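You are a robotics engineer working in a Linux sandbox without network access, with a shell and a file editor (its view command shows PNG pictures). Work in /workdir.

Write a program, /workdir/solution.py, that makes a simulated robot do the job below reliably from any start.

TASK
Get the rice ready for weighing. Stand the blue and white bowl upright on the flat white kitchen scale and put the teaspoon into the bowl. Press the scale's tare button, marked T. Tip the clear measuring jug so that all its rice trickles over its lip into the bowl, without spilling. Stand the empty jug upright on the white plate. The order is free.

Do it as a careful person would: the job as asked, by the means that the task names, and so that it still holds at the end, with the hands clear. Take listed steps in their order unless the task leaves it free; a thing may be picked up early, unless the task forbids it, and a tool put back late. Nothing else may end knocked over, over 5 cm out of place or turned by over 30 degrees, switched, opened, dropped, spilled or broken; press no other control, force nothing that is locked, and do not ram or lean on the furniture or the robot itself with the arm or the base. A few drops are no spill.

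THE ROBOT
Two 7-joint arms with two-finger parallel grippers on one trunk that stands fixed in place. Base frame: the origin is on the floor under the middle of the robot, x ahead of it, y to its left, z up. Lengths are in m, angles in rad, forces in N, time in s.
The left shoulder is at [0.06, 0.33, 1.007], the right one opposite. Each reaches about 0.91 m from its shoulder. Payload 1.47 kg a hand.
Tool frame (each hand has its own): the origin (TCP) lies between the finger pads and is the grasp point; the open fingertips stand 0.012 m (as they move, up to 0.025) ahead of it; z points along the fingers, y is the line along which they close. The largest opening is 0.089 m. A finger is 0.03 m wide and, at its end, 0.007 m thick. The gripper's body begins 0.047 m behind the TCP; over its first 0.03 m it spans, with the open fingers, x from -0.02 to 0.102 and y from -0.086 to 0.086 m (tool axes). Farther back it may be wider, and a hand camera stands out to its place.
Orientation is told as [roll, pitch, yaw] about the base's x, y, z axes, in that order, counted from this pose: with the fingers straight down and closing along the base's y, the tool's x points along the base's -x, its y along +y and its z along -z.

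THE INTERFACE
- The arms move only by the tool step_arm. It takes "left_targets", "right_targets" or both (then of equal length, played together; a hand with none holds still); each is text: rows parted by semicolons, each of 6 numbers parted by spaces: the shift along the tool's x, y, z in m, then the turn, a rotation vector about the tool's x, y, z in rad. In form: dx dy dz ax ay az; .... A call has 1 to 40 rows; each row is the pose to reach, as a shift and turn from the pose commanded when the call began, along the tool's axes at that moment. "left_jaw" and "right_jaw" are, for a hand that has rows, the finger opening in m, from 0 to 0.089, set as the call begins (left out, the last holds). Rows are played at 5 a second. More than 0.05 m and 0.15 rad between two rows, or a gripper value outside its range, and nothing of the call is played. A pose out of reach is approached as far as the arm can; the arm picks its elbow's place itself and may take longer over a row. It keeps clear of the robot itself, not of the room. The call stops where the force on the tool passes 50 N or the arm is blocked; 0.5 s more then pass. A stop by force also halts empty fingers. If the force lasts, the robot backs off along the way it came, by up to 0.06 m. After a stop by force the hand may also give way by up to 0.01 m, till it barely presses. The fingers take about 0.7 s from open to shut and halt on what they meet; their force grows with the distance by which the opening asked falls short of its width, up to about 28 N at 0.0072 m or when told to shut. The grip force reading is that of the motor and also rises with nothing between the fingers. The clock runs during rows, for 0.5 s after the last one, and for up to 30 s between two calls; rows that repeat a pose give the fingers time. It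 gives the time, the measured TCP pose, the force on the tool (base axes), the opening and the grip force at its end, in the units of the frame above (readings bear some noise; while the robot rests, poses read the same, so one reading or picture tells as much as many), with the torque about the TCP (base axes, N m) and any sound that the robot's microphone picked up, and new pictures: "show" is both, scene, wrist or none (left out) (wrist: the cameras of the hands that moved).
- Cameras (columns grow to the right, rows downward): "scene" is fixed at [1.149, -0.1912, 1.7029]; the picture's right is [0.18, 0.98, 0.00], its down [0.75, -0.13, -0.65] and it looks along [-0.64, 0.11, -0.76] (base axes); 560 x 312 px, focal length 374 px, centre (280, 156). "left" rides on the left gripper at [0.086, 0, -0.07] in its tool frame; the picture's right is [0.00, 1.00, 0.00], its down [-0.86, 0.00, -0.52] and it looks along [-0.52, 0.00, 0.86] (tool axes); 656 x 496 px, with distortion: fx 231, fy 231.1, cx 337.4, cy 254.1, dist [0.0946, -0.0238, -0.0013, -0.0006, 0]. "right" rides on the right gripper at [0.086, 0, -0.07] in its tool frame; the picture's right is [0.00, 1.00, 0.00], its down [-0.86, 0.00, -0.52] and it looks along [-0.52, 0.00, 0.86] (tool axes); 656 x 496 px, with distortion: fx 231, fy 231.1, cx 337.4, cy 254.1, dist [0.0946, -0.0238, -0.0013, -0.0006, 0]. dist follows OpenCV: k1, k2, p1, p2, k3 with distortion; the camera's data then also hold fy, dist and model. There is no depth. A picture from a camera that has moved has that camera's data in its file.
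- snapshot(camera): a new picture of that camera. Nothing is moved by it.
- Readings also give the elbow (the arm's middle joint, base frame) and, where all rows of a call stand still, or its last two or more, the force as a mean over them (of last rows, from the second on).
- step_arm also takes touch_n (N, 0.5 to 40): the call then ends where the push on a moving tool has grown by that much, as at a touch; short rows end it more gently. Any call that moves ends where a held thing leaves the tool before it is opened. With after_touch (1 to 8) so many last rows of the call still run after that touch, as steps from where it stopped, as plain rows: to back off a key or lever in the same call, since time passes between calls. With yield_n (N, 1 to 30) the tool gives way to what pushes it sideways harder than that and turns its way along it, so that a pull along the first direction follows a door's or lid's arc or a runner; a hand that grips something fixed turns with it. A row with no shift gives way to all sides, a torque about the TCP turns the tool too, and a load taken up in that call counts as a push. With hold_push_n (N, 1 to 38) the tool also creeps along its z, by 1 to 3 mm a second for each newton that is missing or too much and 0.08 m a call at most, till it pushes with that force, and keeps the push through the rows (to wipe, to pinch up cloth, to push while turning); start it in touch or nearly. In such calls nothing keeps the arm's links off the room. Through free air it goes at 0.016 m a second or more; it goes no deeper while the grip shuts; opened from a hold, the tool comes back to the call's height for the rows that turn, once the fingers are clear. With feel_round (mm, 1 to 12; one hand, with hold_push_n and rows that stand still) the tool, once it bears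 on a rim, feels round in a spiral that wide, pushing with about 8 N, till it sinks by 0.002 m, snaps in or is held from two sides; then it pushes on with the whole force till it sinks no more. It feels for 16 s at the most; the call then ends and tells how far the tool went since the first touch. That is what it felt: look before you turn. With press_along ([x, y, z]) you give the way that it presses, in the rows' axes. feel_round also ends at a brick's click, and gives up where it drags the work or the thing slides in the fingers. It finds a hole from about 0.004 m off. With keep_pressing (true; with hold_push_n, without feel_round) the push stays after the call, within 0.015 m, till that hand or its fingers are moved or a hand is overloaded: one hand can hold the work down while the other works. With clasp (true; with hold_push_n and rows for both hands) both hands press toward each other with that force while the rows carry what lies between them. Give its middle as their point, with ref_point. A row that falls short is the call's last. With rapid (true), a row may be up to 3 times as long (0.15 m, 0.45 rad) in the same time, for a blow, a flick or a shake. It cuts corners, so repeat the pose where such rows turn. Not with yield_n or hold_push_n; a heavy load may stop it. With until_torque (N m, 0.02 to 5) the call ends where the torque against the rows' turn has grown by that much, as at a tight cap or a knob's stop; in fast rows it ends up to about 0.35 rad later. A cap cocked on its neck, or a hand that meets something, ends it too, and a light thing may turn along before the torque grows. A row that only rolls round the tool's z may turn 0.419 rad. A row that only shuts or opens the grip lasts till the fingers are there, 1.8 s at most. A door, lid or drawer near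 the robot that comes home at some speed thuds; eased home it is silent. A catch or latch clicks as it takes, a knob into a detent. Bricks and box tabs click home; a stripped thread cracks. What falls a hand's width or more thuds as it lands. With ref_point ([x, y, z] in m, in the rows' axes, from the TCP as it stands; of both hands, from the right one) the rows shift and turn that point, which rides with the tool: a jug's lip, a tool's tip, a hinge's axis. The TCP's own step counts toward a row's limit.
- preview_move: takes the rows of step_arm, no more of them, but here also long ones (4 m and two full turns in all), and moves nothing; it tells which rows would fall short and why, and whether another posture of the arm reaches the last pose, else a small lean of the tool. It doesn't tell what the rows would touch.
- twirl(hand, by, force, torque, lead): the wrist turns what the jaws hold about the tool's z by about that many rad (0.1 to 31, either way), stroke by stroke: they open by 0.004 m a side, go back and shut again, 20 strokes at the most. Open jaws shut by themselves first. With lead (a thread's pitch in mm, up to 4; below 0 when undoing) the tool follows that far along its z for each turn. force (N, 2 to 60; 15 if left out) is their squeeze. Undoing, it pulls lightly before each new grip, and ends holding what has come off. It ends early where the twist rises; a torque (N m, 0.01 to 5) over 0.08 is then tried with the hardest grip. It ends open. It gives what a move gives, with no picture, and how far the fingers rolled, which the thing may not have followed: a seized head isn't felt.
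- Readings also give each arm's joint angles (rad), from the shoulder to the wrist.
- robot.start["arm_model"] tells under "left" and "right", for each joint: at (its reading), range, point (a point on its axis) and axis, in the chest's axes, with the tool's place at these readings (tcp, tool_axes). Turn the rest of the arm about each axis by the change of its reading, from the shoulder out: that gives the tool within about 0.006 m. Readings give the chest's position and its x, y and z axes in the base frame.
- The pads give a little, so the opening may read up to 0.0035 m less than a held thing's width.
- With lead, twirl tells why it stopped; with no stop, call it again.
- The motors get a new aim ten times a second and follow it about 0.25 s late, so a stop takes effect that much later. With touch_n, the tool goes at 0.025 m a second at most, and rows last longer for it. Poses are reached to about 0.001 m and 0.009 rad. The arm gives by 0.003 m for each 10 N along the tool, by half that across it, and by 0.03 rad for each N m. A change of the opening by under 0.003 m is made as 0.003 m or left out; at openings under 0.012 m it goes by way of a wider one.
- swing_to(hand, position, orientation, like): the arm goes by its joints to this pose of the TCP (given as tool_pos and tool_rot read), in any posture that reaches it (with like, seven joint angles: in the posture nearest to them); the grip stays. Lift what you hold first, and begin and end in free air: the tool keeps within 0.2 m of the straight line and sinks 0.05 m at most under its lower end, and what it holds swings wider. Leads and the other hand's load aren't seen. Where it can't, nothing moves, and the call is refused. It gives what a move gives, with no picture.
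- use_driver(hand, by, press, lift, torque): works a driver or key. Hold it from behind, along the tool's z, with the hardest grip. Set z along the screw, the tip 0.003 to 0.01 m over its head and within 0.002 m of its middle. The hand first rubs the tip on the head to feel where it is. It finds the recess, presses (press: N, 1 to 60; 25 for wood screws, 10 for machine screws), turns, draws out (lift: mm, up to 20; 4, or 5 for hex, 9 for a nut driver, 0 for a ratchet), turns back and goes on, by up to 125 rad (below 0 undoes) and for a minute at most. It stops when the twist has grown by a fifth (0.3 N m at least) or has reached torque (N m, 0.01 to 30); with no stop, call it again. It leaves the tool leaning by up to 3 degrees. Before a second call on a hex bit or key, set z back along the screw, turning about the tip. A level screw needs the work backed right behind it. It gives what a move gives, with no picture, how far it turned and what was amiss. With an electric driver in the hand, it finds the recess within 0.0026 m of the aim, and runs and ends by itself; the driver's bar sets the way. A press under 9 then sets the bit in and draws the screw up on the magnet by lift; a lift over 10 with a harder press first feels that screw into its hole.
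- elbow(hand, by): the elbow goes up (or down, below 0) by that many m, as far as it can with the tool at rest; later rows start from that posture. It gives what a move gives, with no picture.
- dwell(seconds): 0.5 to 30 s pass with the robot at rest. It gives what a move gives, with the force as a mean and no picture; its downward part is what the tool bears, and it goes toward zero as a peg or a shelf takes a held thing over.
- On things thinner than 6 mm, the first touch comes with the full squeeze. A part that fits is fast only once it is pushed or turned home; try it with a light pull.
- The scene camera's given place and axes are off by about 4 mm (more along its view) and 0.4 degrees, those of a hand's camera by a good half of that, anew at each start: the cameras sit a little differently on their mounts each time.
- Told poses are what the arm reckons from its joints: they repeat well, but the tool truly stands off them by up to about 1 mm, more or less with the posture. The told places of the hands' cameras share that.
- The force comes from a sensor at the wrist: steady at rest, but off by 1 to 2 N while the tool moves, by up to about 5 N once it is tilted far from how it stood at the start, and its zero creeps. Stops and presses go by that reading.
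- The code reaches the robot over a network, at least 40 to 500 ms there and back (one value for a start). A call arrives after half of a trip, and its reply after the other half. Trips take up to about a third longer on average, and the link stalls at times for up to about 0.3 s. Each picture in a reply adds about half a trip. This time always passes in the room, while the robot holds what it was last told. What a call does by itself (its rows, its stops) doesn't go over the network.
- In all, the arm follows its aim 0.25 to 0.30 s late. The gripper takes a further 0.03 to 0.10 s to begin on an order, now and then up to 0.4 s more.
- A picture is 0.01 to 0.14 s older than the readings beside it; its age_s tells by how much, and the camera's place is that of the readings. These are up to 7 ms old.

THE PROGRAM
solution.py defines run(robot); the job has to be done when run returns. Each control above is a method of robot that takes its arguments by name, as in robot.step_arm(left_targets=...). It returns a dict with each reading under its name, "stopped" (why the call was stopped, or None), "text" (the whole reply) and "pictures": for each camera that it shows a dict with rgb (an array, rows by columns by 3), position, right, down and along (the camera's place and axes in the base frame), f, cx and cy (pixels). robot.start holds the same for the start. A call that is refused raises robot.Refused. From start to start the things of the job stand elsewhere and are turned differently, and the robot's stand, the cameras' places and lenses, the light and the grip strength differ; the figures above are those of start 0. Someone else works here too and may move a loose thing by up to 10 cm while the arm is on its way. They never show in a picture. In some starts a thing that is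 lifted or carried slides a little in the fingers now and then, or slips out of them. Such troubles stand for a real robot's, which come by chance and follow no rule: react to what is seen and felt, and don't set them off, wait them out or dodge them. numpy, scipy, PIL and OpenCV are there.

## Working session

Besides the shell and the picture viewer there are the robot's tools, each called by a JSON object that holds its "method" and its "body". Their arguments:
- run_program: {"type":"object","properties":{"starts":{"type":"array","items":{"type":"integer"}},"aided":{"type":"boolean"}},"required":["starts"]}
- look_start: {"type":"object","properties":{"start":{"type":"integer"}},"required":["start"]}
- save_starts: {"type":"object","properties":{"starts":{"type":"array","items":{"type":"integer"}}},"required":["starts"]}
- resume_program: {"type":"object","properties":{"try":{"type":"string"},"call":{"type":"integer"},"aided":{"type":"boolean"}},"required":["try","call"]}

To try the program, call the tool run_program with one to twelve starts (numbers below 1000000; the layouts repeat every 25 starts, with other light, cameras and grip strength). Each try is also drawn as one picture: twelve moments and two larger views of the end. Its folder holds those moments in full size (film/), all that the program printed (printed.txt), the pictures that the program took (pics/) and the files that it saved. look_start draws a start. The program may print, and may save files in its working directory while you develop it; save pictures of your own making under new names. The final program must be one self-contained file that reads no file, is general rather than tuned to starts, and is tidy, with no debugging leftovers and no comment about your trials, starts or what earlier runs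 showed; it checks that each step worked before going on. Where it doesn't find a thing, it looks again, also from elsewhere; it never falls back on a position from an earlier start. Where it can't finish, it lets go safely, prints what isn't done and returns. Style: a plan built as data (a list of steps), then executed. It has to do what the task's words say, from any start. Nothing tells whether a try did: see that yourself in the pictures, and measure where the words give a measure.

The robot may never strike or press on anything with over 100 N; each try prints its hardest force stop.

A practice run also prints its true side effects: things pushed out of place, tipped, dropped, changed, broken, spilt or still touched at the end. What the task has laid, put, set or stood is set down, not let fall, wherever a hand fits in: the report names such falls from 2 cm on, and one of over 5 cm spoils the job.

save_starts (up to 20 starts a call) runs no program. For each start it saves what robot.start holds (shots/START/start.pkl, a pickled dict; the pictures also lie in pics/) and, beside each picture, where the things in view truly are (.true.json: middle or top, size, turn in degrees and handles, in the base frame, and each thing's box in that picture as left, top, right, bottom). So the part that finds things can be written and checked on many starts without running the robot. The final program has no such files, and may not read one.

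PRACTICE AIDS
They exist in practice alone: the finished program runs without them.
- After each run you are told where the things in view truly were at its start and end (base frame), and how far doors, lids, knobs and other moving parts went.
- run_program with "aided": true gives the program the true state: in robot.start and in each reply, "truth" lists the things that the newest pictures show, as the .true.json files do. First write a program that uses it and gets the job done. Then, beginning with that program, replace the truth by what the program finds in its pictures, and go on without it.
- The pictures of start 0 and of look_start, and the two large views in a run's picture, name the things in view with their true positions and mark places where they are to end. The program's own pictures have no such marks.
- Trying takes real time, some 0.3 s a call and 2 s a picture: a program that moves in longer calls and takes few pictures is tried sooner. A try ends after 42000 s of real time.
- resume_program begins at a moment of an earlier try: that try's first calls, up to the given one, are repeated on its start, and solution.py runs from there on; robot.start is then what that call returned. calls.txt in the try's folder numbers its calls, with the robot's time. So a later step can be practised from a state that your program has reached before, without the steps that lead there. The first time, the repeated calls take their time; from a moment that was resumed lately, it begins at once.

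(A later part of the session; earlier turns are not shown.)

```bash
cd /workdir && cat src/c_eyes.py
```

```text
# -------------------------------------------------------------------- eyes

class View:
    """A picture as maps of cues, less what the given balls hide."""

    def __init__(self, picture, origin, balls=()):
        self.origin = np.float32(origin)
        self.axes = np.float32([picture["right"], picture["down"], picture["along"]])
        self.lens = np.diag([picture["f"], picture.get("fy", picture["f"]), 1.0])
        self.lens[:2, 2] = picture["cx"], picture["cy"]
        self.distortion = np.array(picture.get("dist", np.zeros(5)))
        rgb = cv2.GaussianBlur(np.float32(picture["rgb"]), (0, 0), 0.6)
        light = np.log(rgb + 12)
        white = light.min(axis=2)
        cool = light[..., 2] - light[..., 0]
        cool -= np.median(cool[white >= np.percentile(white, 92)])
        grain = np.sqrt(np.abs(cv2.cornerMinEigenVal(rgb.mean(axis=2), 5)))
        grain *= np.exp(-np.square(cv2.blur(cool, (5, 5)) / 0.4))
        grain = cv2.morphologyEx(grain, cv2.MORPH_OPEN, np.ones((11, 11)))
        self.cues = {"white": white, "dark": -light.max(axis=2), "pale": light[..., 2].copy(),
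                     "not wood": np.minimum(cool, 0), "grainy": np.log(grain + 1)}
        self.hidden = self.hidden_by(balls, white.shape)

    def hidden_by(self, balls, shape):
        grid = np.float32(np.dstack(np.meshgrid(np.arange(2, shape[1], 4), np.arange(2, shape[0], 4))))
        rays = cv2.undistortPoints(grid.reshape(-1, 1, 2), self.lens, self.distortion)[:, 0]
        rays = np.column_stack([rays, np.ones(len(rays))]) @ self.axes
        rays /= norm(rays, axis=1, keepdims=True)
        hidden = np.zeros(len(rays), bool)
        for *centre, radius in balls:
            toward = centre - self.origin
            if norm(toward) > 0.04:
                hidden |= rays @ toward > np.sqrt(max(0.0, toward @ toward - (radius + 0.0035) ** 2))
        return cv2.resize(np.uint8(hidden).reshape(grid.shape[:2]), shape[::-1]) > 0

    def sample(self, cue, points, blur=0.0):
        """A cue's values at points (rows, columns, 3) of the room; NaN where they don't show."""
        x, y, depth = np.moveaxis((np.float32(points) - self.origin) @ self.axes.T, -1, 0)
        depth = np.maximum(depth, 0.01)
        x, y = x / depth, y / depth
        k1, k2, p1, p2, k3 = self.distortion.tolist()
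        r2 = np.minimum(x * x + y * y, 4.0)
        gain = 1 + r2 * (k1 + r2 * (k2 + r2 * k3)) + 2 * (p1 * y + p2 * x)
        (fx, _, cx), (_, fy, cy), _ = self.lens.tolist()
        image = cv2.GaussianBlur(self.cues[cue], (0, 0), max(0.1, blur * fx / (self.origin[2] - TABLE)))
        image[self.hidden] = np.nan
        return cv2.remap(image, cx + fx * (x * gain + p2 * r2), cy + fy * (y * gain + p1 * r2),
                         cv2.INTER_LINEAR, borderValue=np.nan)

    def shows(self, points):
        """Whether most of these points are in plain view."""
        return np.isfinite(self.sample("white", [points])).mean() > 0.6


# A piece of a thing's outline: just inside its points the cue is higher than just outside, by
# about the contrast or more.  One looks no deeper inside than depth, and no nearer than margin.
Edge = namedtuple("Edge", "cue contrast points normals depth margin either_way", defaults=(1.0, 0.0, False))


def outline(discs, height, count):
    """Points and outward normals, evenly spread round the hull of level discs (x, y, radius)."""
    angles = np.linspace(0, 2 * np.pi, 721)
    normals = np.column_stack([np.cos(angles), np.sin(angles), 0 * angles])
    discs = np.array(discs, float)
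    outermost = discs[np.argmax(normals[:, :2] @ discs[:, :2].T + discs[:, 2], axis=1)]
    points = outermost * (1, 1, 0) + outermost[:, 2:] * normals + height * Z
    run = np.cumsum(norm(np.diff(points, axis=0, prepend=points[:1]), axis=1))
    marks = (np.arange(count) + 0.5) / count * run[-1]
    return np.array([np.transpose([np.interp(marks, run, row) for row in rows.T]) for rows in (points, normals)])


def straight(start, end, normal, count):
    """Points and outward normals along a straight edge."""
    return np.array([np.linspace(start, end, count), [normal] * count])


def both_sides(*pieces):
    """Pieces of an outline on the left side, then their mirror images."""
    return np.hstack([*pieces, *(piece * (1, -1, 1) for piece in pieces)])


def spoon_edges():
    head = outline([(0.031, 0, 0.008), (0.042, 0, 0.0145), (0.058, 0, 0.009)], 0.009, 14)
    handle = both_sides(straight((-0.066, 0.0045, 0.005), (0.012, 0.003, 0.008), Y, 9))
    return [Edge("not wood", 0.12, *half, depth)
            for part, depth in ((head, 0.008), (handle, 0.003)) for half in np.split(part, 2, axis=1)]


OPEN_FINGERS = both_sides(straight((0.0135, 0.0475, 0.0124), (0.0135, 0.0505, 0.0124), Z, 6),
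                          straight((0.011, 0.0452, 0.0124), (-0.011, 0.0452, 0.0124), -Y, 8),
                          straight((-0.015, 0.0452, 0.008), (-0.015, 0.0452, -0.025), -Y, 8),
                          straight((0.015, 0.052, 0.006), (0.015, 0.0532, -0.025), Y, 12))
SCALE_OUTLINE = outline([(x, y, 0.014) for x in (-0.095, 0.095) for y in (-0.07, 0.07)], SCALE_HEIGHT, 40)
BOWL_RIM = outline([(0, 0, BOWL_RADIUS - 0.001)], BOWL_HEIGHT, 40)
JUG_RIM = outline([(0, 0, JUG_RADIUS - 0.0005), (0.056, 0, 0.016)], JUG_HEIGHT - 0.001, 48)
HANDLE_OUTLINE = np.hstack([both_sides(straight((-0.066, 0.0105, 0.132), (-0.088, 0.0105, 0.131), Y, 6)),
                            straight((-0.1, 0, 0.11), (-0.0975, 0, 0.03), -X, 6),
                            straight((-0.091, 0, 0.11), (-0.0885, 0, 0.03), X, 6)])
JUG_EDGES = [Edge("pale", 0.06, *JUG_RIM, either_way=True), Edge("pale", 0.06, *HANDLE_OUTLINE, depth=0.005)]
RICE_EDGE = Edge("grainy", 0.3, *outline([(0, 0, 0.051)], 0.025, 24), margin=0.015)

# How a thing looks: its edges, whether its turn matters, and the score from which it counts as seen.
Look = namedtuple("Look", "edges turns enough")
LOOKS = {
    "plate": Look([Edge("white", 0.2, *outline([(0, 0, PLATE_RADIUS)], PLATE_HEIGHT, 40))], False, 0.4),
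    "bowl": Look([Edge("white", 0.2, *BOWL_RIM, either_way=True)], False, 0.36),
    "scale": Look([Edge("white", 0.2, *SCALE_OUTLINE),
                   Edge("dark", 0.3, *outline([(*BUTTON[:2], 0.009)], BUTTON[2], 8), depth=0.004)], True, 0.3),
    "spoon": Look(spoon_edges(), True, 0.5),
    "rice": Look([RICE_EDGE], False, 0.45),
    "jug": Look([*JUG_EDGES, RICE_EDGE], True, 0.3),
    "empty jug": Look(JUG_EDGES, True, 0.3),
}
FAINT = 0.28


def camera_on_tool(picture, tool):
    """Where a camera truly sits on its hand, told by where the open fingers show."""
    view = View(picture, place_of(tool, CAMERA_ON_TOOL))
    points, normals = OPEN_FINGERS
    probes = np.vstack([points - 0.001 * normals, points + 0.001 * normals])
    offset = np.zeros(3)
    for stride in (0.001, 0.00025):
        trials = offset + stride * np.array(list(product(range(-8, 9), repeat=3)))
        steps = np.subtract(*np.split(view.sample("dark", place_of(tool, probes - trials[:, None])), 2, axis=1))
        offset = trials[np.argmax(np.nansum(steps / (np.abs(steps) + 0.5), axis=1))]
    return CAMERA_ON_TOOL + offset


def edge_scores(views, edge, trials, heights, reach):
    """How well an edge shows, from -1 to 1, for each trial pose (x, y, turn)."""
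    inward, outward = np.maximum([min(reach, edge.depth), reach], edge.margin)
    offsets = [-inward * edge.normals, outward * edge.normals]
    if edge.either_way:
        offsets += [np.cross(Z, offset) for offset in offsets]
    x, y, angle = np.float32(trials.T[..., None])
    px, py, pz = np.float32(np.vstack(edge.points + offsets).T)
    cos, sin = np.cos(angle), np.sin(angle)
    points = np.dstack([x + cos * px - sin * py, y + sin * px + cos * py, np.float32(heights)[:, None] + pz])
    values = np.array([view.sample(edge.cue, points, 0.5 * reach - 0.001) for view in views])
    values = values.reshape(len(views), len(trials), len(offsets), -1)
    steps = values[:, :, 0::2] - values[:, :, 1::2]
    votes = steps / (np.abs(steps) + edge.contrast)
    votes = np.abs(votes[:, :, 0]) - np.abs(votes[:, :, 1]) if edge.either_way else votes[:, :, 0]
    shown = np.isfinite(votes).sum(axis=0)
    votes = np.nansum(votes, axis=0) / np.maximum(shown, 1)
    return votes.sum(axis=1) / np.maximum((shown > 0).sum(axis=1), 0.6 * len(edge.points))


def scores(views, look, trials, floor, reach):
    """How well a thing shows in each trial pose; a weak edge counts more than a strong one."""
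    parts = np.hstack([[edge_scores(views, edge, batch, floor(batch), reach) for edge in look.edges]
                       for batch in np.array_split(trials, len(trials) // 8000 + 1)])
    return (parts.mean(axis=0) + parts.min(axis=0)) / 2


def match(views, look, spans, floor):
    """The score and the pose at which a thing shows best, searched from coarse to fine.

    The spans bound x, y and the turn; floor gives the height at which trial poses stand.
    """
    stride = np.array([0.008, 0.008, 0.008 / 0.07])
    xs, ys, turns = [np.arange(low, high + step, step) for (low, high), step in zip(spans, stride)]
    trials = np.stack(np.meshgrid(xs, ys, turns if look.turns else np.mean(spans[2])), axis=-1).reshape(-1, 3)
    neighbours = np.array(list(product((-1, 0, 1), (-1, 0, 1), (-1, 0, 1) if look.turns else (0,))))
    for reach, kept in ((0.007, 400), (0.004, 100), (0.0025, 20), (0.002, 8), (0.002, 1)):
        marks = scores(views, look, trials, floor, reach)
        best = trials[np.argsort(-marks)[:kept]]
        stride /= 2
        trials = np.unique((best[:, None] + neighbours * stride).reshape(-1, 3).round(6), axis=0)
    x, y, angle = best[0]
    return marks.max(), shift(x, y, floor(best)[0]) @ turn(Z, angle)


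def around(pose, distance, angle=np.pi):
    """Spans of x, y and turn round a pose."""
    middle = np.array([*pose[:2, 3], heading(pose)])
    return np.transpose([middle - (distance, distance, angle), middle + (distance, distance, angle)])


def spoon_bearing(view, bowl):
    """Which way the dark streak of a spoon points in the white bowl; None if there is none."""
    x, y = np.meshgrid(*[np.arange(-0.07, 0.07, 0.001)] * 2)
    dark = view.sample("dark", np.dstack([x, y, np.full_like(x, 0.05)]) + bowl[:3, 3])
    dark[np.isnan(dark)] = -9
    streak = cv2.morphologyEx(dark, cv2.MORPH_TOPHAT, np.ones((13, 13))) > 0.15
    streak &= np.hypot(x, y) < 0.057
    if streak.sum() < 220:
        return None
    handle = (x + 1j * y)[streak]
    return np.angle(np.sum(handle * np.abs(handle) ** 3))
```

```bash
cd /workdir && head -c 29000 src/d_job.py
```

```text
# ------------------------------------------------------------------- grips

# opening: of the fingers on the way in; back: from where they come; gaps: what a good hold reads.
Grip = namedtuple("Grip", "opening back gaps style")
BOWL_GRIP = Grip(0.04, 0.07, (0.003, 0.022), FROM_ABOVE)
SPOON_GRIP = Grip(0.028, 0.06, (0.0015, 0.016), FROM_ABOVE)
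JUG_RIM_GRIP = Grip(0.036, 0.07, (-0.001, 0.016), FROM_ABOVE)
JUG_HANDLE_GRIP = Grip(0.03, 0.075, (0.006, 0.016), FROM_THE_SIDE)
FINGERTIP = Grip(0.0, 0.03, (-0.001, 0.003), FROM_ABOVE)
TIP_AHEAD = 0.0245
HEADROOM = 0.025

# One way to handle a thing: the tool's pose in the thing's frame (hold), the poses that
# the thing is then to take (course), and how much less it is liked than others.
Way = namedtuple("Way", "cost arm grip hold course")

# The pour: the jug's tilt, and how far its lip is short of and above the middle of the bowl's rim.
POUR = [(0, 0.09, 0.097), (30, 0.052, 0.07), (50, 0.03, 0.058), (68, 0.02, 0.042),
        (80, 0.017, 0.03), (90, 0.016, 0.026), (110, 0.014, 0.026), (122, 0.014, 0.028)]
FLOW_BEGINS, FLOW_ENDS = 3, 6


def rim_hold(bearing, radius, height, slope, side, lean=0.0):
    """Fingers astride a round wall that slopes inward, the camera to one side."""
    return (turn(Z, bearing) @ shift(radius, 0, height) @ aim(np.pi, np.pi / 2 - slope)
            @ turn(Z, side * np.pi / 2) @ turn(Y, lean))


def handle_hold(dip):
    """Fingers on the jug's handle from its right side, one of them between handle and wall."""
    return shift(*JUG_HANDLE) @ turn(Y, -2 * DEG) @ aim(87 * DEG, dip) @ shift(z=-0.01)


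def spoon_in(bowl, bearing, roll=0.0, pitch=32 * DEG):
    """The spoon with its head on the bowl's floor and its handle on the rim at a bearing."""
    return (shift(*bowl[:3, 3]) @ turn(Z, bearing + np.pi) @ shift(-0.069, 0, 0.074)
            @ turn(Y, pitch) @ shift(0.053) @ turn(X, roll) @ shift(z=-0.007))


def pour_course(bowl, azimuth):
    rim = shift(*place_of(bowl, (0, 0, BOWL_HEIGHT))) @ turn(Z, azimuth)
    return [rim @ shift(-short, 0, above) @ turn(Y, tilt * DEG) @ inv(shift(*JUG_LIP))
            for tilt, short, above in POUR]


def overhead(arm, x, y, height, azimuth=None):
    """The tool's pose at which its camera looks straight down from a height over the table."""
    camera = shift(x, y, TABLE + height)
    azimuth = arm.bearing(camera) if azimuth is None else azimuth
    return camera @ aim(azimuth, np.pi / 2 - CAMERA_DIP) @ inv(shift(*CAMERA_ON_TOOL))


# ----------------------------------------------------------------- looking

class Watcher:
    """Finds the things, and keeps their poses."""

    def __init__(self, robot):
        readings = dict(robot.start)
        self.left, self.right = self.arms = [Arm(robot, side, readings) for side in ("left", "right")]
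        self.where = {}
        self.jug_full = True
        self.scene_offset = np.zeros(3)

    def other(self, arm):
        return self.right if arm is self.left else self.left

    def hands(self):
        """Both hands as balls in the base frame."""
        return [(*place_of(arm.pose, ball[:3]), ball[3]) for arm in self.arms for ball in hand_balls(arm.gap)]

    def view(self, arm):
        picture = arm.call("snapshot", camera=arm.side)["pictures"][arm.side]
        if arm.camera is None and arm.gap > WIDE_OPEN - 0.001:
            arm.camera = camera_on_tool(picture, arm.pose)
        return View(picture, place_of(arm.pose, CAMERA_ON_TOOL if arm.camera is None else arm.camera), self.hands())

    def scene_view(self):
        picture = self.left.call("snapshot", camera="scene")["pictures"]["scene"]
        return View(picture, picture["position"] + self.scene_offset, self.hands())

    def floor(self, name, places):
        """The heights at which a thing would stand at these places."""
        heights = np.full(len(places), TABLE)
        if name not in ("scale", "plate") and "scale" in self.where:
            offsets = (places[:, :2] - self.where["scale"][:2, 3]) @ self.where["scale"][:2, :2]
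            heights[np.all(np.abs(offsets) < SCALE_HALF, axis=1)] += SCALE_HEIGHT
        if name not in ("scale", "plate") and "plate" in self.where:
            heights[norm(places[:, :2] - self.where["plate"][:2, 3], axis=1) < PLATE_RADIUS] += PLATE_FLOOR
        return heights

    def look(self, name):
        return LOOKS["empty jug" if name == "jug" and not self.jug_full else name]

    def best_match(self, name, sights, spans, look=None):
        """The score and pose of a thing in the best of some sights, each a list of views."""
        found = [match(views, look or self.look(name), spans, partial(self.floor, name)) for views in sights]
        return max(found, key=lambda pair: pair[0])

    def see(self, name, *sights, spans=EVERYWHERE, look=None):
        look = look or self.look(name)
        score, pose = self.best_match(name, sights, spans, look)
        if score >= look.enough:
            self.where[name] = pose
        return score >= look.enough

    def see_again(self, name, *sights):
        return self.see(name, *sights, spans=around(self.where[name], 0.14))

    def close_match(self, name, view):
        """A thing's score and pose at its last place, by the edges that the hand doesn't hide."""
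        pose, look = self.where[name], self.look(name)
        edges = [edge for edge in look.edges if view.shows(place_of(pose, edge.points))]
        if 0 < len(edges) < len(look.edges):
            look = look._replace(edges=edges, turns=False)
        return self.best_match(name, [[view]], around(pose, 0.03, 0.3), look)

    def has_moved(self, name):
        """Whether a thing shows better somewhere else, from wherever the cameras are."""
        sights = [[self.scene_view()]] + [[self.view(arm)] for arm in self.arms]
        there, _ = self.best_match(name, sights, around(self.where[name], 0.004, 0.06))
        elsewhere, pose = self.best_match(name, sights, around(self.where[name], 0.14))
        moved = elsewhere > max(there + 0.1, self.look(name).enough)
        if moved:
            self.where[name] = pose
        return moved

    def align_scene_camera(self):
        """Shift the fixed camera till it agrees with the hands' about the plate."""
        score, pose = self.best_match("plate", [[self.scene_view()]], around(self.where["plate"], 0.03))
        if score >= LOOKS["plate"].enough:
            self.scene_offset += difference(pose, self.where["plate"])[0]

    def park(self, arm):
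        """Take a hand out of the other's way, to where it overlooks the table."""
        arm.travel(overhead(arm, 0.44, 1.12 * arm.pivots[0, 1], 0.47, azimuth=0.0))

    def overview(self):
        for arm in sorted(self.arms, key=lambda arm: abs(arm.pose[1, 3])):
            self.park(arm)
        return [[self.view(arm)] for arm in self.arms]

    def view_from_above(self, pose, arm=None):
        """Look down on a place, from as nearly above it as a hand gets."""
        arm = arm or (self.left if pose[1, 3] > -0.03 else self.right)
        outward = pose[:2, 3] - arm.pivots[0, :2]
        x, y = arm.pivots[0, :2] + outward * np.clip(norm(outward) - 0.02, 0.4, 0.8) / norm(outward)
        self.park(self.other(arm))
        arm.travel(overhead(arm, x, y, 0.37))
        return self.view(arm)

    def search(self, name):
        """Look for a thing all over the table, from more and more places."""
        if self.see(name, *self.overview()):
            return
        for x, y in product((0.48, 0.68), (0.1, -0.15, 0.4, -0.4)):
            if self.see(name, [self.view_from_above(shift(x, y))]):
                return
        raise Trouble(f"the {name} is nowhere to be seen")

    def locate(self, name):
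        """Look at a thing from above its last place, or else search for it."""
        if name not in self.where or not self.see_again(name, [self.view_from_above(self.where[name])]):
            self.search(name)

    def locate_jug(self):
        """The rice gives the clear jug away; its rim and handle show from close above."""
        for attempt in range(4):
            if attempt and self.jug_full:
                self.search("rice")
                self.where["jug"] = self.where["rice"]
            spot = shift(*self.where["jug"][:3, 3]) @ turn(Z, attempt * 45 * DEG)
            views = [self.view_from_above(spot @ shift(y=y), self.right) for y in (0.05, -0.05)]
            if self.see_again("jug", views):
                return
        raise Trouble("the jug's rim and handle can't be made out")

    def shows_rice(self, view, pose):
        """Whether there is rice in a vessel at this pose."""
        look = LOOKS["rice"]
        return match([view], look, around(pose, 0.01), lambda places: np.full(len(places), pose[2, 3]))[0] > look.enough


# ---------------------------------------------------------------- planning

class Planner(Watcher):
    """Lists the ways to handle each thing, and chooses among them."""

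    def posts(self, *names):
        """The named things as obstacles, in the base frame."""
        return np.array([[*place_of(self.where[name], post[:3]), post[3]]
                         for name in names if name in self.where for post in POSTS[name]])

    def crowding(self, poses, balls, *names):
        """A cost that grows as balls on the poses come near the named things."""
        room = clearance(poses, balls, self.posts(*names))
        return np.inf if room < 0.001 else 200 * max(0.0, 0.02 - room)

    def way_in(self, name, grip, hold):
        """The tool's poses on the way to a hold: high above, just short of it, and there."""
        there = self.where[name] @ hold
        short = there @ shift(z=-grip.back)
        return [at_least(short, TRAVEL_HEIGHT), short, there]

    def crowding_on_way_in(self, name, grip, hold):
        path = subdivide(self.way_in(name, grip, hold), 0.03, 1.0)
        return self.crowding(path, hand_balls(grip.opening), *(set(POSTS) - {name}))

    def skim(self, name, hold, poses):
        """The poses, each as low as lets the held thing and the hand pass over everything."""
        posts = np.vstack([self.posts(*(set(POSTS) - {name})), (0, 0, TABLE, 9)])
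        discs, balls, heights = np.array(UNDERSIDES[name]), hand_balls(0.01), []
        radii = np.append(discs[:, 3] + 0.02, balls[:, 3] + 0.005)[:, None]
        for pose in poses:
            lows = np.vstack([place_of(pose, discs[:, :3]), place_of(pose @ hold, balls[:, :3]) - balls[:, 3:] * Z])
            over = norm(lows[:, None, :2] - posts[:, :2], axis=2) < radii + posts[:, 3]
            heights.append(pose[2, 3] + (posts[:, 2] - lows[:, 2:])[over].max() + HEADROOM)
        heights = maximum_filter1d(heights, 3)
        heights = np.minimum(np.maximum.accumulate(heights), np.maximum.accumulate(heights[::-1])[::-1])
        return [raised(pose, height - pose[2, 3]) for pose, height in zip(poses, heights)]

    def route(self, name, way, start, goal):
        """A low course from over the start to over the goal: straight, or round a corner."""
        first, last = (way.arm.bearing(pose @ way.hold) + way.arm.twist(pose @ way.hold) for pose in (start, goal))
        near, far = sorted((start[:2, 3], goal[:2, 3]), key=lambda place: place[0])
        courses = []
        for x, y in ((near + far) / 2, (near[0], far[1])):
            middle = shift(x, y) @ turn(Z, heading(start) + (last - first) / 2)
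            level = [raised(pose, -pose[2, 3]) for pose in (start, start, middle, goal)]
            courses.append(self.skim(name, way.hold, level[:1] + subdivide(level, 0.02, 0.15)))
        return min(courses, key=lambda course: sum(pose[2, 3] - TABLE for pose in course))

    def choose(self, name, ways, in_hand=False):
        """The best-liked way that the arm can follow with its joints at ease, or None."""
        best, least = None, np.inf
        for way in sorted(ways, key=lambda way: way.cost):
            if way.cost >= least:
                break
            arm, course = way.arm, [pose @ way.hold for pose in way.course]
            path = [arm.pose] if in_hand else self.way_in(name, way.grip, way.hold)
            if not all(map(arm.may_reach, path + course)):
                continue
            if course:
                route = self.route(name, way, path[-1] @ inv(way.hold), way.course[0])
                course = [pose @ way.hold for pose in route] + course
            leeway = arm.leeway(path + course, arm.joints if in_hand else arm.posture(path[0], way.grip.style))
            cost = way.cost + 12 * max(0.0, 0.3 - leeway)
            if leeway > 0.05 and cost < least:
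                best, least = way, cost
        return best

    def bowl_ways(self):
        bowl, pan = self.where["bowl"], shift(*place_of(self.where["scale"], PAN))
        for arm, side, first in product(self.arms, (1, -1), np.arange(-180, 180, 30) * DEG):
            bearing = arm.bearing(bowl) + np.pi + first - heading(bowl)
            hold = rim_hold(bearing, 0.0725, 0.066, 19 * DEG, side)
            cost = self.crowding_on_way_in("bowl", BOWL_GRIP, hold) + (arm is self.right)
            for last in np.arange(-90, 91, 30) * DEG:
                goal = pan @ turn(Z, arm.bearing(pan) + np.pi + last - bearing)
                crowding = self.crowding([goal @ hold], hand_balls(BOWL_GRIP.opening), "jug")
                awkward = 0.3 * (abs(first) + abs(last) + abs(first - last) + abs(arm.twist(goal @ hold)))
                yield Way(cost + crowding + awkward, arm, BOWL_GRIP, hold, [goal])

    def spoon_ways(self):
        spoon, bowl, balls = self.where["spoon"], self.where["bowl"], hand_balls(SPOON_GRIP.opening)
        for along, flip, lean in product((0.002, -0.01, -0.022), (0, 1), np.array([0, 14, 24, -14]) * DEG):
            hold = (shift(along, 0, 0.001 + 0.015 * abs(np.sin(lean))) @ aim(np.pi * (1 - flip), np.pi / 2 - lean)
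                    @ shift(z=-TIP_AHEAD))
            cost = (self.crowding_on_way_in("spoon", SPOON_GRIP, hold)
                    + 1.0 * flip + 8 * abs(lean) - 120 * (along - 0.002))
            for bearing, roll in product(np.arange(-120, 106, 15) * DEG, np.array([0, 20, -20]) * DEG):
                goal = spoon_in(bowl, bearing, roll, min(32 * DEG, 22 * DEG + lean) if flip else 32 * DEG)
                # The handle is best out of the way of both the button and the jug.
                awkward = (0.6 * abs(bearing + 50 * DEG) + 2 * abs(roll)
                           + self.crowding([goal @ hold], balls[balls[:, 2] < -0.06], "bowl", "jug"))
                for arm in self.arms:
                    effort = 0.15 * abs(arm.twist(spoon @ hold) - arm.twist(goal @ hold)) + 0.3 * (arm is self.right)
                    yield Way(cost + awkward + effort, arm, SPOON_GRIP, hold, [goal])

    def button_ways(self):
        scale = self.where["scale"]
        for arm, swerve, dip, side in product(self.arms, np.arange(-60, 61, 15) * DEG,
                                              np.array([75, 65, 55, 45]) * DEG, (1, -1)):
            azimuth = arm.bearing(scale @ shift(*BUTTON)) + swerve - heading(scale)
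            hold = shift(*BUTTON) @ aim(azimuth, dip) @ shift(0.005, 0, -TIP_AHEAD) @ turn(Z, side * np.pi / 2)
            cost = self.crowding_on_way_in("scale", FINGERTIP, hold) + 0.5 * abs(swerve) + abs(dip - 70 * DEG)
            yield Way(cost + (arm is self.right), arm, FINGERTIP, hold, [])

    def pour_ways(self):
        for dip, azimuth in product(np.array([20, 26]) * DEG, np.arange(-50, 31, 10) * DEG):
            hold, course = handle_hold(dip), pour_course(self.where["bowl"], azimuth)
            cost = self.crowding_on_way_in("jug", JUG_HANDLE_GRIP, hold) + 10 * dip + abs(azimuth + 12 * DEG)
            yield Way(cost, self.right, JUG_HANDLE_GRIP, hold, course if self.jug_full else [])

    def turning_ways(self):
        """Ways to turn the jug by its rim till the handle faces the robot."""
        jug, others = self.where["jug"], set(POSTS) - {"jug"}
        outline = np.array([(0, 0, 0.02, 0.05), (0, 0, 0.08, 0.056), (-0.095, 0, 0.035, 0.012),
                            (-0.095, 0, 0.07, 0.012)])
        holds = [(rim_hold(bearing * DEG, JUG_RADIUS - 0.001, JUG_HEIGHT - 0.006, 4 * DEG, side, lean * DEG),
                  abs(lean) / 15 + abs(abs(bearing) - 100) / 80)
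                 for bearing, side, lean in product((70, 100, 130, -70, -100, -130), (1, -1), (0, 15, -15, 28, -28))]
        holds = [(hold, cost + self.crowding_on_way_in("jug", JUG_RIM_GRIP, hold)) for hold, cost in holds]
        for azimuth, nearer, aside, long_way in product(np.array([0, 25, -15]) * DEG, (0, 0.05, 0.1),
                                                        (0, 0.04, -0.04), (False, True)):
            angle = wrap(azimuth - heading(jug))
            angle -= long_way * np.copysign(2 * np.pi, angle)
            course = [shift(-nearer * part, aside * part, 0.012) @ jug @ turn(Z, angle * part)
                      for part in np.linspace(0, 1, 13)]
            course.append(raised(course[-1], -0.012))
            next_hold = course[-1] @ handle_hold(20 * DEG)
            cost = (0.3 * self.crowding(course[3:-1], outline, *others)
                    + self.crowding([next_hold], hand_balls(JUG_HANDLE_GRIP.opening), *others)
                    + 0.4 * abs(angle) + abs(azimuth) + 20 * (nearer + abs(aside)))
            if self.right.may_reach(next_hold):
                for hold, awkward in holds:
                    yield Way(cost + awkward, self.right, JUG_RIM_GRIP, hold, course)

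    def plate_ways(self, way):
        for azimuth in np.arange(-70, 41, 10) * DEG:
            goal = shift(*place_of(self.where["plate"], (0, 0, PLATE_FLOOR))) @ turn(Z, azimuth)
            yield way._replace(cost=abs(azimuth + 25 * DEG), course=[goal])


# ----------------------------------------------------------------- the job

class Job(Planner):
    """The steps of the job, and their checks."""

    def __init__(self, robot):
        super().__init__(robot)
        self.at_work = None    # the thing that a hand is at, and the way in which it handles it
        self.trail = []        # the poses through which that thing has been carried
        self.doubted = {}      # where things did not show as the hand came near
        self.spoon_laid = self.tared = self.rice_in_bowl = self.jug_stood = self.clear = False

    # Taking and setting down.

    def make_sure(self, name, arm, planned):
        """Look whether a thing still stands where the hand is bound for.

        Glare can hide it from here: a doubt no longer counts once a look from elsewhere has settled it.
        """
        for _ in range(3):
            score, pose = self.close_match(name, self.view(arm))
            off, askew = difference(planned, pose)
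            if score < FAINT or norm(off) > 0.012 or norm(askew) > 10 * DEG:
                if name in self.doubted and apart(self.doubted[name], planned) < 0.008:
                    return
                self.doubted[name] = planned
                raise Trouble(f"the {name} does not show where it was seen")
            if score < self.look(name).enough:
                return
            before, self.where[name] = self.where[name], pose
            if apart(before, pose) < 0.004:
                return

    def approach(self, name, way):
        """Bring the hand just short of a hold."""
        if way is None:
            raise Trouble(f"no hand can get at the {name}")
        arm, planned = way.arm, self.where[name]
        self.clear = False
        self.park(self.other(arm))
        arm.travel(self.way_in(name, way.grip, way.hold)[0], way.grip.style)
        self.make_sure(name, arm, planned)
        arm.move(self.way_in(name, way.grip, way.hold)[1], speed=0.12, jaw=way.grip.opening)
        self.make_sure(name, arm, planned)

    def take(self, name, way):
        self.approach(name, way)
        arm, (_, short, there) = way.arm, self.way_in(name, way.grip, way.hold)
        self.at_work, self.trail = (name, way), [self.where[name]]
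        if arm.feel(short, there, force=4.0) and norm(difference(arm.pose, there)[0]) > 0.004:
            raise Trouble(f"the fingers met something on their way to the {name}")
        arm.set_jaw(0.0)
        self.check_hold()

    def holding(self):
        if self.at_work is None:
            return False
        way = self.at_work[1]
        return way.grip.gaps[0] < way.arm.gap < way.grip.gaps[1]

    def check_hold(self):
        if not self.holding():
            raise Trouble(f"the {self.at_work[0]} is not in the fingers")

    def held_pose(self):
        way = self.at_work[1]
        return way.arm.pose @ inv(way.hold)

    def carry(self, *course, speed=0.12, spin=0.6):
        way = self.at_work[1]
        self.trail += course
        way.arm.move(*[pose @ way.hold for pose in course], speed=speed, spin=spin)
        self.check_hold()

    def bring(self, goal):
        """Carry the held thing, low over the table, till it is above a goal."""
        name, way = self.at_work
        lifted, *course = self.route(name, way, self.held_pose(), goal)
        gap = way.arm.gap
        self.carry(lifted, speed=0.06)
        if abs(way.arm.gap - gap) > 0.003:
            raise Trouble(f"the {name} is slipping from the fingers")
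        self.carry(*course)

    def lower(self, goal):
        """Lower the held thing till it bears on something."""
        name, way = self.at_work
        force, beyond = (2.5, 0.008) if name == "spoon" else (4.0, 0.025)
        if self.held_pose()[2, 3] > goal[2, 3] + 0.035:
            self.carry(raised(goal, 0.025))
        way.arm.feel(raised(goal, -beyond) @ way.hold, force=force)
        self.check_hold()
        self.where[name] = goal

    def let_go(self):
        (name, way), self.at_work = self.at_work, None
        arm = way.arm
        arm.set_jaw(way.grip.opening)
        back = -way.grip.back * arm.pose[:3, 2]
        if way.grip is JUG_HANDLE_GRIP:
            # Leave low and level, or a finger would hook the handle of a jug that has slid down.
            too_high = arm.pose[2, 3] - (self.where[name] @ way.hold)[2, 3]
            arm.feel(raised(arm.pose, -np.clip(too_high, 0.002, 0.045)), force=4.0)
            back[2] = 0
        arm.move(shift(*back) @ arm.pose, speed=0.08)

    def set_on(self, base, goal):
        """Set the held thing down on another; follow that one if it is moved meanwhile."""
        for _ in range(3):
            aimed_at = self.where[base]
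            self.bring(goal)
            if not self.has_moved(base):
                self.lower(goal)
                if not self.has_moved(base):
                    return self.let_go()
            goal = shift(*difference(aimed_at, self.where[base])[0]) @ goal
        raise Trouble(f"the {base} does not stay in its place")

    def put_back(self):
        """Retrace the held thing's trail, and set it down where it was taken."""
        gaps = [np.sum(norm(difference(self.held_pose(), pose), axis=1) * (1, 0.1)) for pose in self.trail]
        origin, *passed = self.trail[:np.argmin(gaps) + 1]
        if passed:
            self.carry(*passed[::-1], spin=0.4)
        self.lower(origin)
        self.let_go()

    def recover(self):
        """Free the hands safely after trouble."""
        if self.holding():
            self.put_back()
        elif self.at_work:
            self.where[self.at_work[0]] = shift(*self.held_pose()[:2, 3], TABLE)
            self.let_go()

    # The steps.

    def survey(self):
        sights = self.overview()
        for name in ("scale", "plate", "bowl", "rice"):
            if not self.see(name, *sights):
                self.search(name)
        self.see("spoon", *sights)
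        self.align_scene_camera()
        self.where["jug"] = self.where["rice"]

    def move_bowl(self):
        self.locate("scale")
        self.locate("bowl")
        if not self.bowl_on_scale():
            way = self.choose("bowl", self.bowl_ways())
            self.take("bowl", way)
            self.set_on("scale", way.course[0])
            self.tared &= not self.jug_full

    def move_spoon(self):
        if "spoon" not in self.where or not self.see_again("spoon", [self.view_from_above(self.where["spoon"])]):
            self.look_into_bowl()
            if self.spoon_laid:
                return
            self.search("spoon")
        way = self.choose("spoon", self.spoon_ways())
        self.take("spoon", way)
        self.set_on("bowl", way.course[0])

    def press_tare(self):
        way = self.choose("scale", self.button_ways())
        self.approach("scale", way)
        arm, there = way.arm, self.where["scale"] @ way.hold
        arm.move(raised(there, 0.012), speed=0.08)
        for force in (8, 16, 28, 40):
            arm.feel(raised(there, -0.004 - 0.0003 * force), force=force)
            self.tared = "click" in arm.readings["text"]
            arm.move(raised(there, 0.012), speed=0.08)
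            if self.tared:
                break

    def turn_jug(self):
        way = self.choose("jug", self.turning_ways())
        self.take("jug", way)
        self.carry(way.course[0], speed=0.04)
        self.carry(*way.course[1:-1], spin=0.5)
        self.lower(way.course[-1])
        self.let_go()

    def take_jug(self):
        """Grip the jug by its handle, having turned it first if the handle is out of reach."""
        self.locate_jug()
        way = self.choose("jug", self.pour_ways())
        if way is None:
            self.turn_jug()
            self.locate_jug()
            way = self.choose("jug", self.pour_ways())
        self.take("jug", way)
        self.view(way.arm)
        return way

    def pour(self):
        way = self.at_work[1] if self.holding() else self.take_jug()
        self.bring(way.course[0])
        self.carry(way.course[0])
        if self.has_moved("bowl"):
            raise Trouble("the bowl is no longer where it was seen")
        beside_bowl = len(self.trail)
        self.carry(*way.course[1:FLOW_BEGINS + 1], spin=0.35)
        self.carry(*way.course[FLOW_BEGINS + 1:FLOW_ENDS + 1], spin=0.06)
        self.carry(*way.course[FLOW_ENDS + 1:], spin=0.12)
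        way.arm.wait(1.5)
        self.jug_full = False
        self.carry(*way.course[-2::-1], spin=0.5)
        del self.trail[beside_bowl:]

    def move_jug(self):
        held = self.at_work[1] if self.holding() else self.take_jug()
        self.has_moved("plate")
        way = self.choose("jug", self.plate_ways(held), in_hand=True)
        if way is None:
            raise Trouble("the plate is out of reach")
        self.set_on("plate", way.course[0])

    def withdraw(self):
        sights = self.overview()
        for name in ("bowl", "plate"):
            if not self.see_again(name, *sights):
                self.locate(name)
        self.clear = True

    # The looks that follow them.

    def look_at_bowl(self):
        self.locate("bowl")

    def look_into_bowl(self):
        view = self.view_from_above(self.where["bowl"])
        if not self.see_again("bowl", [view]):
            self.search("bowl")
            view = self.view_from_above(self.where["bowl"])
        if not self.jug_full:
            self.rice_in_bowl = self.shows_rice(view, self.where["bowl"])
        elif (bearing := spoon_bearing(view, self.where["bowl"])) is not None:
            self.spoon_laid, self.where["spoon"] = True, spoon_in(self.where["bowl"], bearing)

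    def look_at_rice(self):
        self.jug_full = self.shows_rice(self.view(self.right), self.held_pose())
        self.rice_in_bowl = self.shows_rice(self.view(self.left), self.where["bowl"])

    def look_at_jug(self):
        """The jug stands upright if its rim shows where it then would."""
        views = [self.view_from_above(shift(y=y) @ self.where["jug"], self.right) for y in (0.05, -0.05)]
        rim = LOOKS["jug"]._replace(edges=JUG_EDGES[:1], turns=False)
        if not self.see("jug", views, spans=around(self.where["jug"], 0.02), look=rim):
            self.locate_jug()
        self.jug_stood = True

    # The checks.

    def all_found(self):
        return "jug" in self.where

    def bowl_on_scale(self):
        return self.all_found() and apart(self.where["bowl"], self.where["scale"] @ shift(*PAN)) < 0.02

    def jug_on_plate(self):
        return self.jug_stood and apart(self.where["jug"], self.where["plate"]) < 0.02


Step = namedtuple("Step", "task actions done")
PLAN = [
    Step("find the things", [Job.survey, Job.locate_jug], Job.all_found),
    Step("stand the bowl on the scale", [Job.move_bowl, Job.look_at_bowl], Job.bowl_on_scale),
    Step("put the teaspoon into the bowl", [Job.move_spoon, Job.look_into_bowl], lambda job: job.spoon_laid),
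    Step("press the tare button", [Job.press_tare], lambda job: job.tared),
    Step("pour the rice into the bowl", [Job.pour, Job.look_at_rice], lambda job: not job.jug_full),
    Step("stand the jug on the plate", [Job.move_jug, Job.look_at_jug], Job.jug_on_plate),
    Step("see that the rice 
```

```bash
cd /workdir && tail -c +29001 src/d_job.py; cat src/z_dev.py; cat build.sh
```

```text
lies in the bowl", [Job.look_into_bowl], lambda job: job.rice_in_bowl),
    Step("take the hands clear", [Job.withdraw], lambda job: job.clear),
]
ATTEMPTS = 5


def attempt(job, task, actions):
    """Carry out actions; tell whether that went without trouble."""
    try:
        for action in actions:
            action(job)
    except Trouble as trouble:
        print(f"{task}: {trouble}")
        return False
    return True


def run(robot):
    job, attempts = Job(robot), Counter()
    while True:
        step = next((step for step in PLAN if not step.done(job)), None)
        if step is None or attempts[step.task] == ATTEMPTS:
            break
        attempts[step.task] += 1
        if not attempt(job, step.task, step.actions):
            attempt(job, "free the hands", [Job.recover])
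    if not job.clear:
        attempt(job, "free the hands", [Job.recover, Job.overview])
    for step in PLAN:
        if not step.done(job):
            print("Not done:", step.task)


# ======== development wrapper (not part of the final program)
import pickle, sys, time
np.set_printoptions(precision=4, suppress=True, linewidth=200)
NAMES = {'cereal bowl': 'bowl', 'teaspoon': 'spoon', 'measuring jug': 'jug', 'side plate': 'plate', 'kitchen scale tare button': 'scale'}
TR = {}; LOG = []; OUT = []
def true_pose(name, TR=TR):
    t = TR['jug' if name == 'rice' else name]; c = np.array(t['centre'])
    if name == 'scale': return shift(c[0] - .086, c[1] - .055, TABLE)
    if name == 'plate': return shift(c[0], c[1], TABLE)
    if name == 'bowl': return shift(c[0], c[1], c[2] - .034)
    if name == 'spoon': return shift(c[0], c[1], c[2] - .007) @ turn(Z, t['yaw'] * DEG)
    return shift(c[0], c[1], c[2] - .0722) @ turn(Z, t['yaw'] * DEG + np.pi) @ shift(.0148)
def stack():
    f = sys._getframe(1); n = []
    while f:
        if f.f_globals is globals(): n.append(f.f_code.co_name)
        f = f.f_back
    return '/'.join(x for x in n[::-1] if x not in ('run', 'call', 'play', 'f', 'view', '<listcomp>', 'attempt', 'execute', '<genexpr>', 'see', 'see_again', 'match', 'best_match', 'close_match', 'scene_view'))
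_print = print
def print(*a):
    OUT.append('## ' + ' '.join(map(str, a))); _print(*[str(x)[:170] for x in a])
class Spy:
    def __init__(s, robot): s.r = robot; s.start = robot.start; s.Refused = robot.Refused; s.st = dict(robot.start); s.note(robot.start)
    def note(s, r):
        ch = []
        for t in r.get('truth') or []:
            n = NAMES.get(t['name'])
            if n:
                o = TR.get(n); TR[n] = t
                if o is None or norm(np.subtract(o['centre'], t['centre'])) > .0015 or abs(wrap((o.get('yaw', 0) - t.get('yaw', 0)) * DEG)) > .03 or abs(o.get('tilt', 0) - t.get('tilt', 0)) > 1:
                    rel = ''
                    for h in ('left', 'right'):
                        P = shift(*s.st[h + '_tool_pos']); P[:3, :3] = Rotation.from_euler('xyz', s.st[h + '_tool_rot']).as_matrix() @ FINGERS_DOWN
                        if s.st[h + '_gripper_force'] > 5 and norm(P[:3, 3] - t['centre']) < .13: rel = f" inhand {place_of(inv(P), t['centre']).round(3)}"
                    ch.append(f"{n} {t['centre']} y{t.get('yaw')} t{t.get('tilt')}{rel or (' FREE' if o else '')}")
        return ch
    def __getattr__(s, k):
        def f(**a):
            try: r = getattr(s.r, k)(**a)
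            except s.Refused as e:
                OUT.append(f'REFUSED {k} {stack()} {e}'); raise
            s.st.update(r); ch = s.note(r); tag = stack()
            h = a.get('hand') or a.get('camera') or ('left' if 'left_targets' in a else 'right')
            if k == 'snapshot':
                p = dict(r['pictures'][h]); p['png'] = cv2.imencode('.png', p.pop('rgb'))[1]
                LOG.append(dict(tag=tag, cam=h, pic=p, truth=dict(TR), st={x: v for x, v in s.st.items() if x.startswith(('left_', 'right_')) or x == 't'}))
                OUT.append(f'   pic {len(LOG) - 1} {h} {tag} ' + ' | '.join(ch))
            else:
                ex = [l[:130] for l in r['text'].split('\n') if not l.startswith(('t:', 'left_', 'right_', 'chest', 'left joints', 'right joints'))]
                OUT.append(f"{s.st['t']} {h[0]} {tag} p{s.st[h + '_tool_pos']} f{s.st[h + '_ft_force']} m{s.st[h + '_torque']} g{s.st[h + '_finger_gap']} q{np.round(s.st[h + '_joint angles'], 2).tolist()} {ex or ''} " + ' | '.join(ch))
            return r
        return f
_match = match
def match(views, look, spans, floor):
    t0 = time.process_time(); sc, P = _match(views, look, spans, floor); name = next((k for k, v in LOOKS.items() if v is look), None) or next(k for k, v in LOOKS.items() if any(e is look.edges[0] for e in v.edges))
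    if not RUNNING: return sc, P
    tr = np.array([[*P[:2, 3], heading(P)]]); parts = [round(float(edge_scores(views, e, tr, floor(tr), .002)[0]), 2) for e in look.edges]
    msg = f'   match {name} {sc:.2f}{"" if sc >= look.enough else " NO"} {parts} cpu {time.process_time() - t0:.1f} at {P[:3, 3].round(3)} {heading(P) / DEG:.0f}'; n = name.split()[-1]
    if ('jug' if n == 'rice' else n) in TR:
        T = true_pose(n); o = P[:3, 3] - T[:3, 3]; msg += f' ERR {(o * 1000).round(1)} {wrap(heading(P) - heading(T)) / DEG * look.turns:.1f}' + (' WRONG' if sc >= look.enough and norm(o) > .007 and n != 'rice' else '')
    OUT.append(msg); MATCHES.append(dict(name=name, pics=[getattr(v, 'index', None) for v in views], spans=np.array(spans), tag=stack(), score=sc, pose=P, turns=look.turns, edges=[i for i, e in enumerate(LOOKS[name].edges) if any(e is x for x in look.edges)])); return sc, P
RUNNING = []; MATCHES = []
_View = View
def View(picture, origin, balls=()):
    v = _View(picture, origin, balls); v.index = len(LOG) - 1
    if RUNNING and len(balls): LOG[-1].update(origin=np.array(origin), balls=np.array(balls))
    return v
_sb = spoon_bearing
def spoon_bearing(view, bowl):
    r = _sb(view, bowl); OUT.append(f"   spoon_bearing {r and round(r / DEG)} truth {TR.get('spoon')}"); return r
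_run = run
def run(robot):
    RUNNING.append(1)
    try: _run(Spy(robot))
    finally:
        pickle.dump(LOG, open('log.pkl', 'wb')); pickle.dump(MATCHES, open('matches.pkl', 'wb')); open('trace.txt', 'w').write('\n'.join(OUT) + '\n')
#!/bin/sh
# build.sh truth|dev|final
cd /workdir
case $1 in
truth) cat src/a_head.py src/b_arm.py src/c_stub.py src/d_job.py src/z_dev.py > solution.py;;
dev) cat src/a_head.py src/b_arm.py src/c_eyes.py src/d_job.py src/z_dev.py > solution.py;;
final) cat src/a_head.py src/b_arm.py src/c_eyes.py src/d_job.py > solution.py;;
esac
if [ -f src/c_eyes.py ]; then cat src/a_head.py src/b_arm.py src/c_eyes.py src/d_job.py src/z_dev.py > dev.py; else cp solution.py dev.py; fi
```

```bash
cd /workdir && cat plantest.py; cat ed.py; cat tr.sh; ls runs | tail -30; grep -h "FREE" runs/012_*/trace.txt | cut -c1-50,200-400 | head -5
```

```text
import pickle,time,sys
from dev import *
import dev
from tab import truth
print=dev._print
class R: pass
def job_for(s):
    r=R(); r.start=pickle.load(open(f'shots/{s}/start.pkl','rb')); j=Job(r)
    T={NAMES[k]:v for k,v in truth(s).items() if k in NAMES}
    j.where={n:true_pose(n,T) for n in T}
    return j
def desc(j,name,ways):
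    t=time.time(); w=j.choose(name,ways); t=time.time()-t
    if w is None: return None,f'{name} NONE {t:.1f}s'
    rt=j.route(name,w,j.where[name],w.course[0]) if w.course else []; path=j.way_in(name,w.grip,w.hold)+[p@w.hold for p in rt+w.course]; hs=[p[2,3]-TABLE for p in rt] or [0]
    lw=w.arm.leeway(path,w.arm.posture(path[0],w.grip.style))
    return w,f"{name} {w.arm.side[0]} c{w.cost:.1f} lw{lw:.2f} tw{w.arm.twist(path[2])/DEG:.0f}>{w.arm.twist(path[-1])/DEG:.0f} h{heading(w.course[-1])/DEG if w.course else 0:.0f} z{np.mean(hs)*100:.0f}/{max(hs)*100:.0f} {t:.0f}s"
def whole(j):
    o=[]
    w,m=desc(j,'bowl',j.bowl_ways());o.append(m); j.where['bowl']=j.where['scale']@shift(*PAN)
    w,m=desc(j,'spoon',j.spoon_ways());o.append(m); j.where['spoon']=w.course[-1] if w else spoon_in(j.where['bowl'],-1)
    w,m=desc(j,'scale',j.button_ways());o.append(m)
    w,m=desc(j,'jug',j.pour_ways())
    if w is None:
        w,m=desc(j,'jug',j.turning_ways());o.append('T'+m)
        if w: j.where['jug']=w.course[-1]; w,m=desc(j,'jug',j.pour_ways())
    o.append(m)
    if w:
        st=w.course[0]; ws=[x for x in j.plate_ways(w)]; r=j.route('jug',w,st,min(ws,key=lambda x:x.cost).course[0]); o.append(f'z{max(p[2,3] for p in r)-TABLE:.2f}')
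    return ' | '.join(o)
if __name__=='__main__':
    for s in range(25): print(s,whole(job_for(s)))
def sub(f,a,b):
    f={'A':'src/a_head.py','B':'src/b_arm.py','C':'src/c_eyes.py','D':'src/d_job.py','Z':'src/z_dev.py'}.get(f,f)
    s=open(f).read(); assert s.count(a)==1,(f,a,s.count(a)); open(f,'w').write(s.replace(a,b))
#!/bin/sh
# tr.sh run before after : context of the first troubles
grep -m${4:-1} -B$2 -A$3 '^##' runs/$1/trace.txt | sed -E 's/ m\[[^]]*\]//; s/; the commanded pose[^]]*\]/]/' | cut -c1-${5:-230}
007_start1
007_start4
007_start5
008_start0
008_start11
008_start12
008_start13
008_start14
008_start15
008_start17
008_start18
008_start4
008_start5
008_start6
008_start9
009_start0
010_start0
011_start0
012_start0
012_start10
012_start11
012_start19
012_start20
012_start21
012_start22
012_start23
012_start24
012_start6
012_start7
012_start8
41.4 l move_bowl/take/feel p[0.4745, 0.3811, 0.826
44.7 l recover/let_go/set_jaw p[0.4743, 0.3809, 0.
79.9 l move_bowl/set_on/let_go/set_jaw p[0.5412, -E
239.6 r move_jug/set_on/let_go/set_jaw p[0.4556, -EE
247.4 r move_jug/set_on/let_go/set_jaw p[0.5373, -
```

```bash
cd /workdir && for r in runs/00[5-9]_* runs/01[0-2]_*; do echo "== $r: $(grep -c . $r/trace.txt 2>/dev/null) $(grep '^##' $r/trace.txt 2>/dev/null | cut -c1-110 | tr '\n' ';')"; done
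```

```text
== runs/005_start27:  
== runs/006_start10: 151 
== runs/006_start16: 128 
== runs/006_start3: 154 ## pour the rice into the bowl: the right hand fell short of its pose;## pour the rice into the bowl: the right hand fell short of its pose;
== runs/006_start7: 141 ## stand the bowl on the scale: the bowl is no longer where it was seen;
== runs/007_start0: 86 ## put the teaspoon into the bowl: stopped in row 10 (right hand): the held thing left the tool; the commanded;## put the teaspoon into the bowl: no hand can get at the spoon;## put the teaspoon into the bowl: no hand can get at the spoon;## put the teaspoon into the bowl: no hand can get at the spoon;## put the teaspoon into the bowl: no hand can get at the spoon;## Not done: put the teaspoon into the bowl;## Not done: press the tare button;## Not done: pour the rice into the bowl;## Not done: stand the jug on the plate;## Not done: take the hands clear;
== runs/007_start1: 139 
== runs/007_start4: 176 ## put the teaspoon into the bowl: the spoon is not in the fingers;## pour the rice into the bowl: the jug is no longer where it was seen;## pour the rice into the bowl: the jug is no longer where it was seen;## pour the rice into the bowl: the jug is no longer where it was seen;## pour the rice into the bowl: the jug is no longer where it was seen;## pour the rice into the bowl: the jug is no longer where it was seen;## Not done: pour the rice into the bowl;## Not done: stand the jug on the plate;## Not done: take the hands clear;
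== runs/007_start5: 160 ## pour the rice into the bowl: the jug is no longer where it was seen;## pour the rice into the bowl: the jug is no longer where it was seen;## pour the rice into the bowl: the jug is no longer where it was seen;## pour the rice into the bowl: the jug is no longer where it was seen;## pour the rice into the bowl: the jug is no longer where it was seen;## Not done: pour the rice into the bowl;## Not done: stand the jug on the plate;## Not done: take the hands clear;
== runs/008_start0: 271 ## put the teaspoon into the bowl: stopped in row 12 (right hand): the held thing left the tool; the commanded;## put the teaspoon into the bowl: the spoon is nowhere to be seen;## put the teaspoon into the bowl: the spoon is nowhere to be seen;## put the teaspoon into the bowl: the spoon is nowhere to be seen;## put the teaspoon into the bowl: the spoon is nowhere to be seen;## Not done: put the teaspoon into the bowl;## Not done: press the tare button;## Not done: pour the rice into the bowl;## Not done: stand the jug on the plate;## Not done: see that the rice lies in the bowl;## Not done: take the hands clear;
== runs/008_start11: 370 ## stand the jug on the plate: the jug's rim and handle can't be made out;## stand the jug on the plate: the jug's rim and handle can't be made out;## stand the jug on the plate: the jug's rim and handle can't be made out;## stand the jug on the plate: the jug's rim and handle can't be made out;## stand the jug on the plate: the jug's rim and handle can't be made out;## Not done: stand the jug on the plate;## Not done: take the hands clear;
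== runs/008_start12: 204 
== runs/008_start13: 200 
== runs/008_start14: 225 
== runs/008_start15: 202 
== runs/008_start17: 201 
== runs/008_start18: 225 
== runs/008_start4: 221 
== runs/008_start5: 223 
== runs/008_start6: 108 ## put the teaspoon into the bowl: the spoon is no longer where it was seen;## put the teaspoon into the bowl: the spoon is no longer where it was seen;## put the teaspoon into the bowl: the spoon is no longer where it was seen;## put the teaspoon into the bowl: the spoon is no longer where it was seen;## put the teaspoon into the bowl: the spoon is no longer where it was seen;## Not done: put the teaspoon into the bowl;## Not done: press the tare button;## Not done: pour the rice into the bowl;## Not done: stand the jug on the plate;## Not done: see that the rice lies in the bowl;## Not done: take the hands clear;
== runs/008_start9: 220 
== runs/009_start0: 4 
== runs/010_start0: 8 ## carried, gap 0.0075;
== runs/011_start0: 11 ## 0.01 0.0084 [0.528, -0.198, 0.777] 2 28.3;## 0.02 0.0084 [0.528, -0.198, 0.788] 2 28.0;## 0.03 0.0084 [0.528, -0.199, 0.796] 2 28.0;## stopped in row 4 (right hand): the held thing left the tool; the commanded pose is now the measured one;## [0.529, -0.206, 0.767];
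== runs/012_start0: 203 
== runs/012_start10: 243 ## stand the bowl on the scale: the bowl is not in the fingers;
== runs/012_start11: 246 ## stand the bowl on the scale: stopped in row 6 (left hand): the held thing left the tool; the commanded pose;
== runs/012_start19: 206 
== runs/012_start20: 230 ## pour the rice into the bowl: swing_to was refused: it found no way there; nothing moved;
== runs/012_start21: 204 
== runs/012_start22: 204 
== runs/012_start23: 215 ## put the teaspoon into the bowl: the spoon is no longer where it was seen;
== runs/012_start24: 142 ## put the teaspoon into the bowl: the spoon is no longer where it was seen;## put the teaspoon into the bowl: the spoon is no longer where it was seen;## put the teaspoon into the bowl: the spoon is no longer where it was seen;## put the teaspoon into the bowl: the spoon is no longer where it was seen;## put the teaspoon into the bowl: the spoon is no longer where it was seen;## Not done: put the teaspoon into the bowl;## Not done: press the tare button;## Not done: pour the rice into the bowl;## Not done: stand the jug on the plate;## Not done: see that the rice lies in the bowl;## Not done: take the hands clear;
== runs/012_start6: 225 
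== runs/012_start7: 203 
== runs/012_start8: 220 ## stand the bowl on the scale: the bowl is no longer where it was seen;
```

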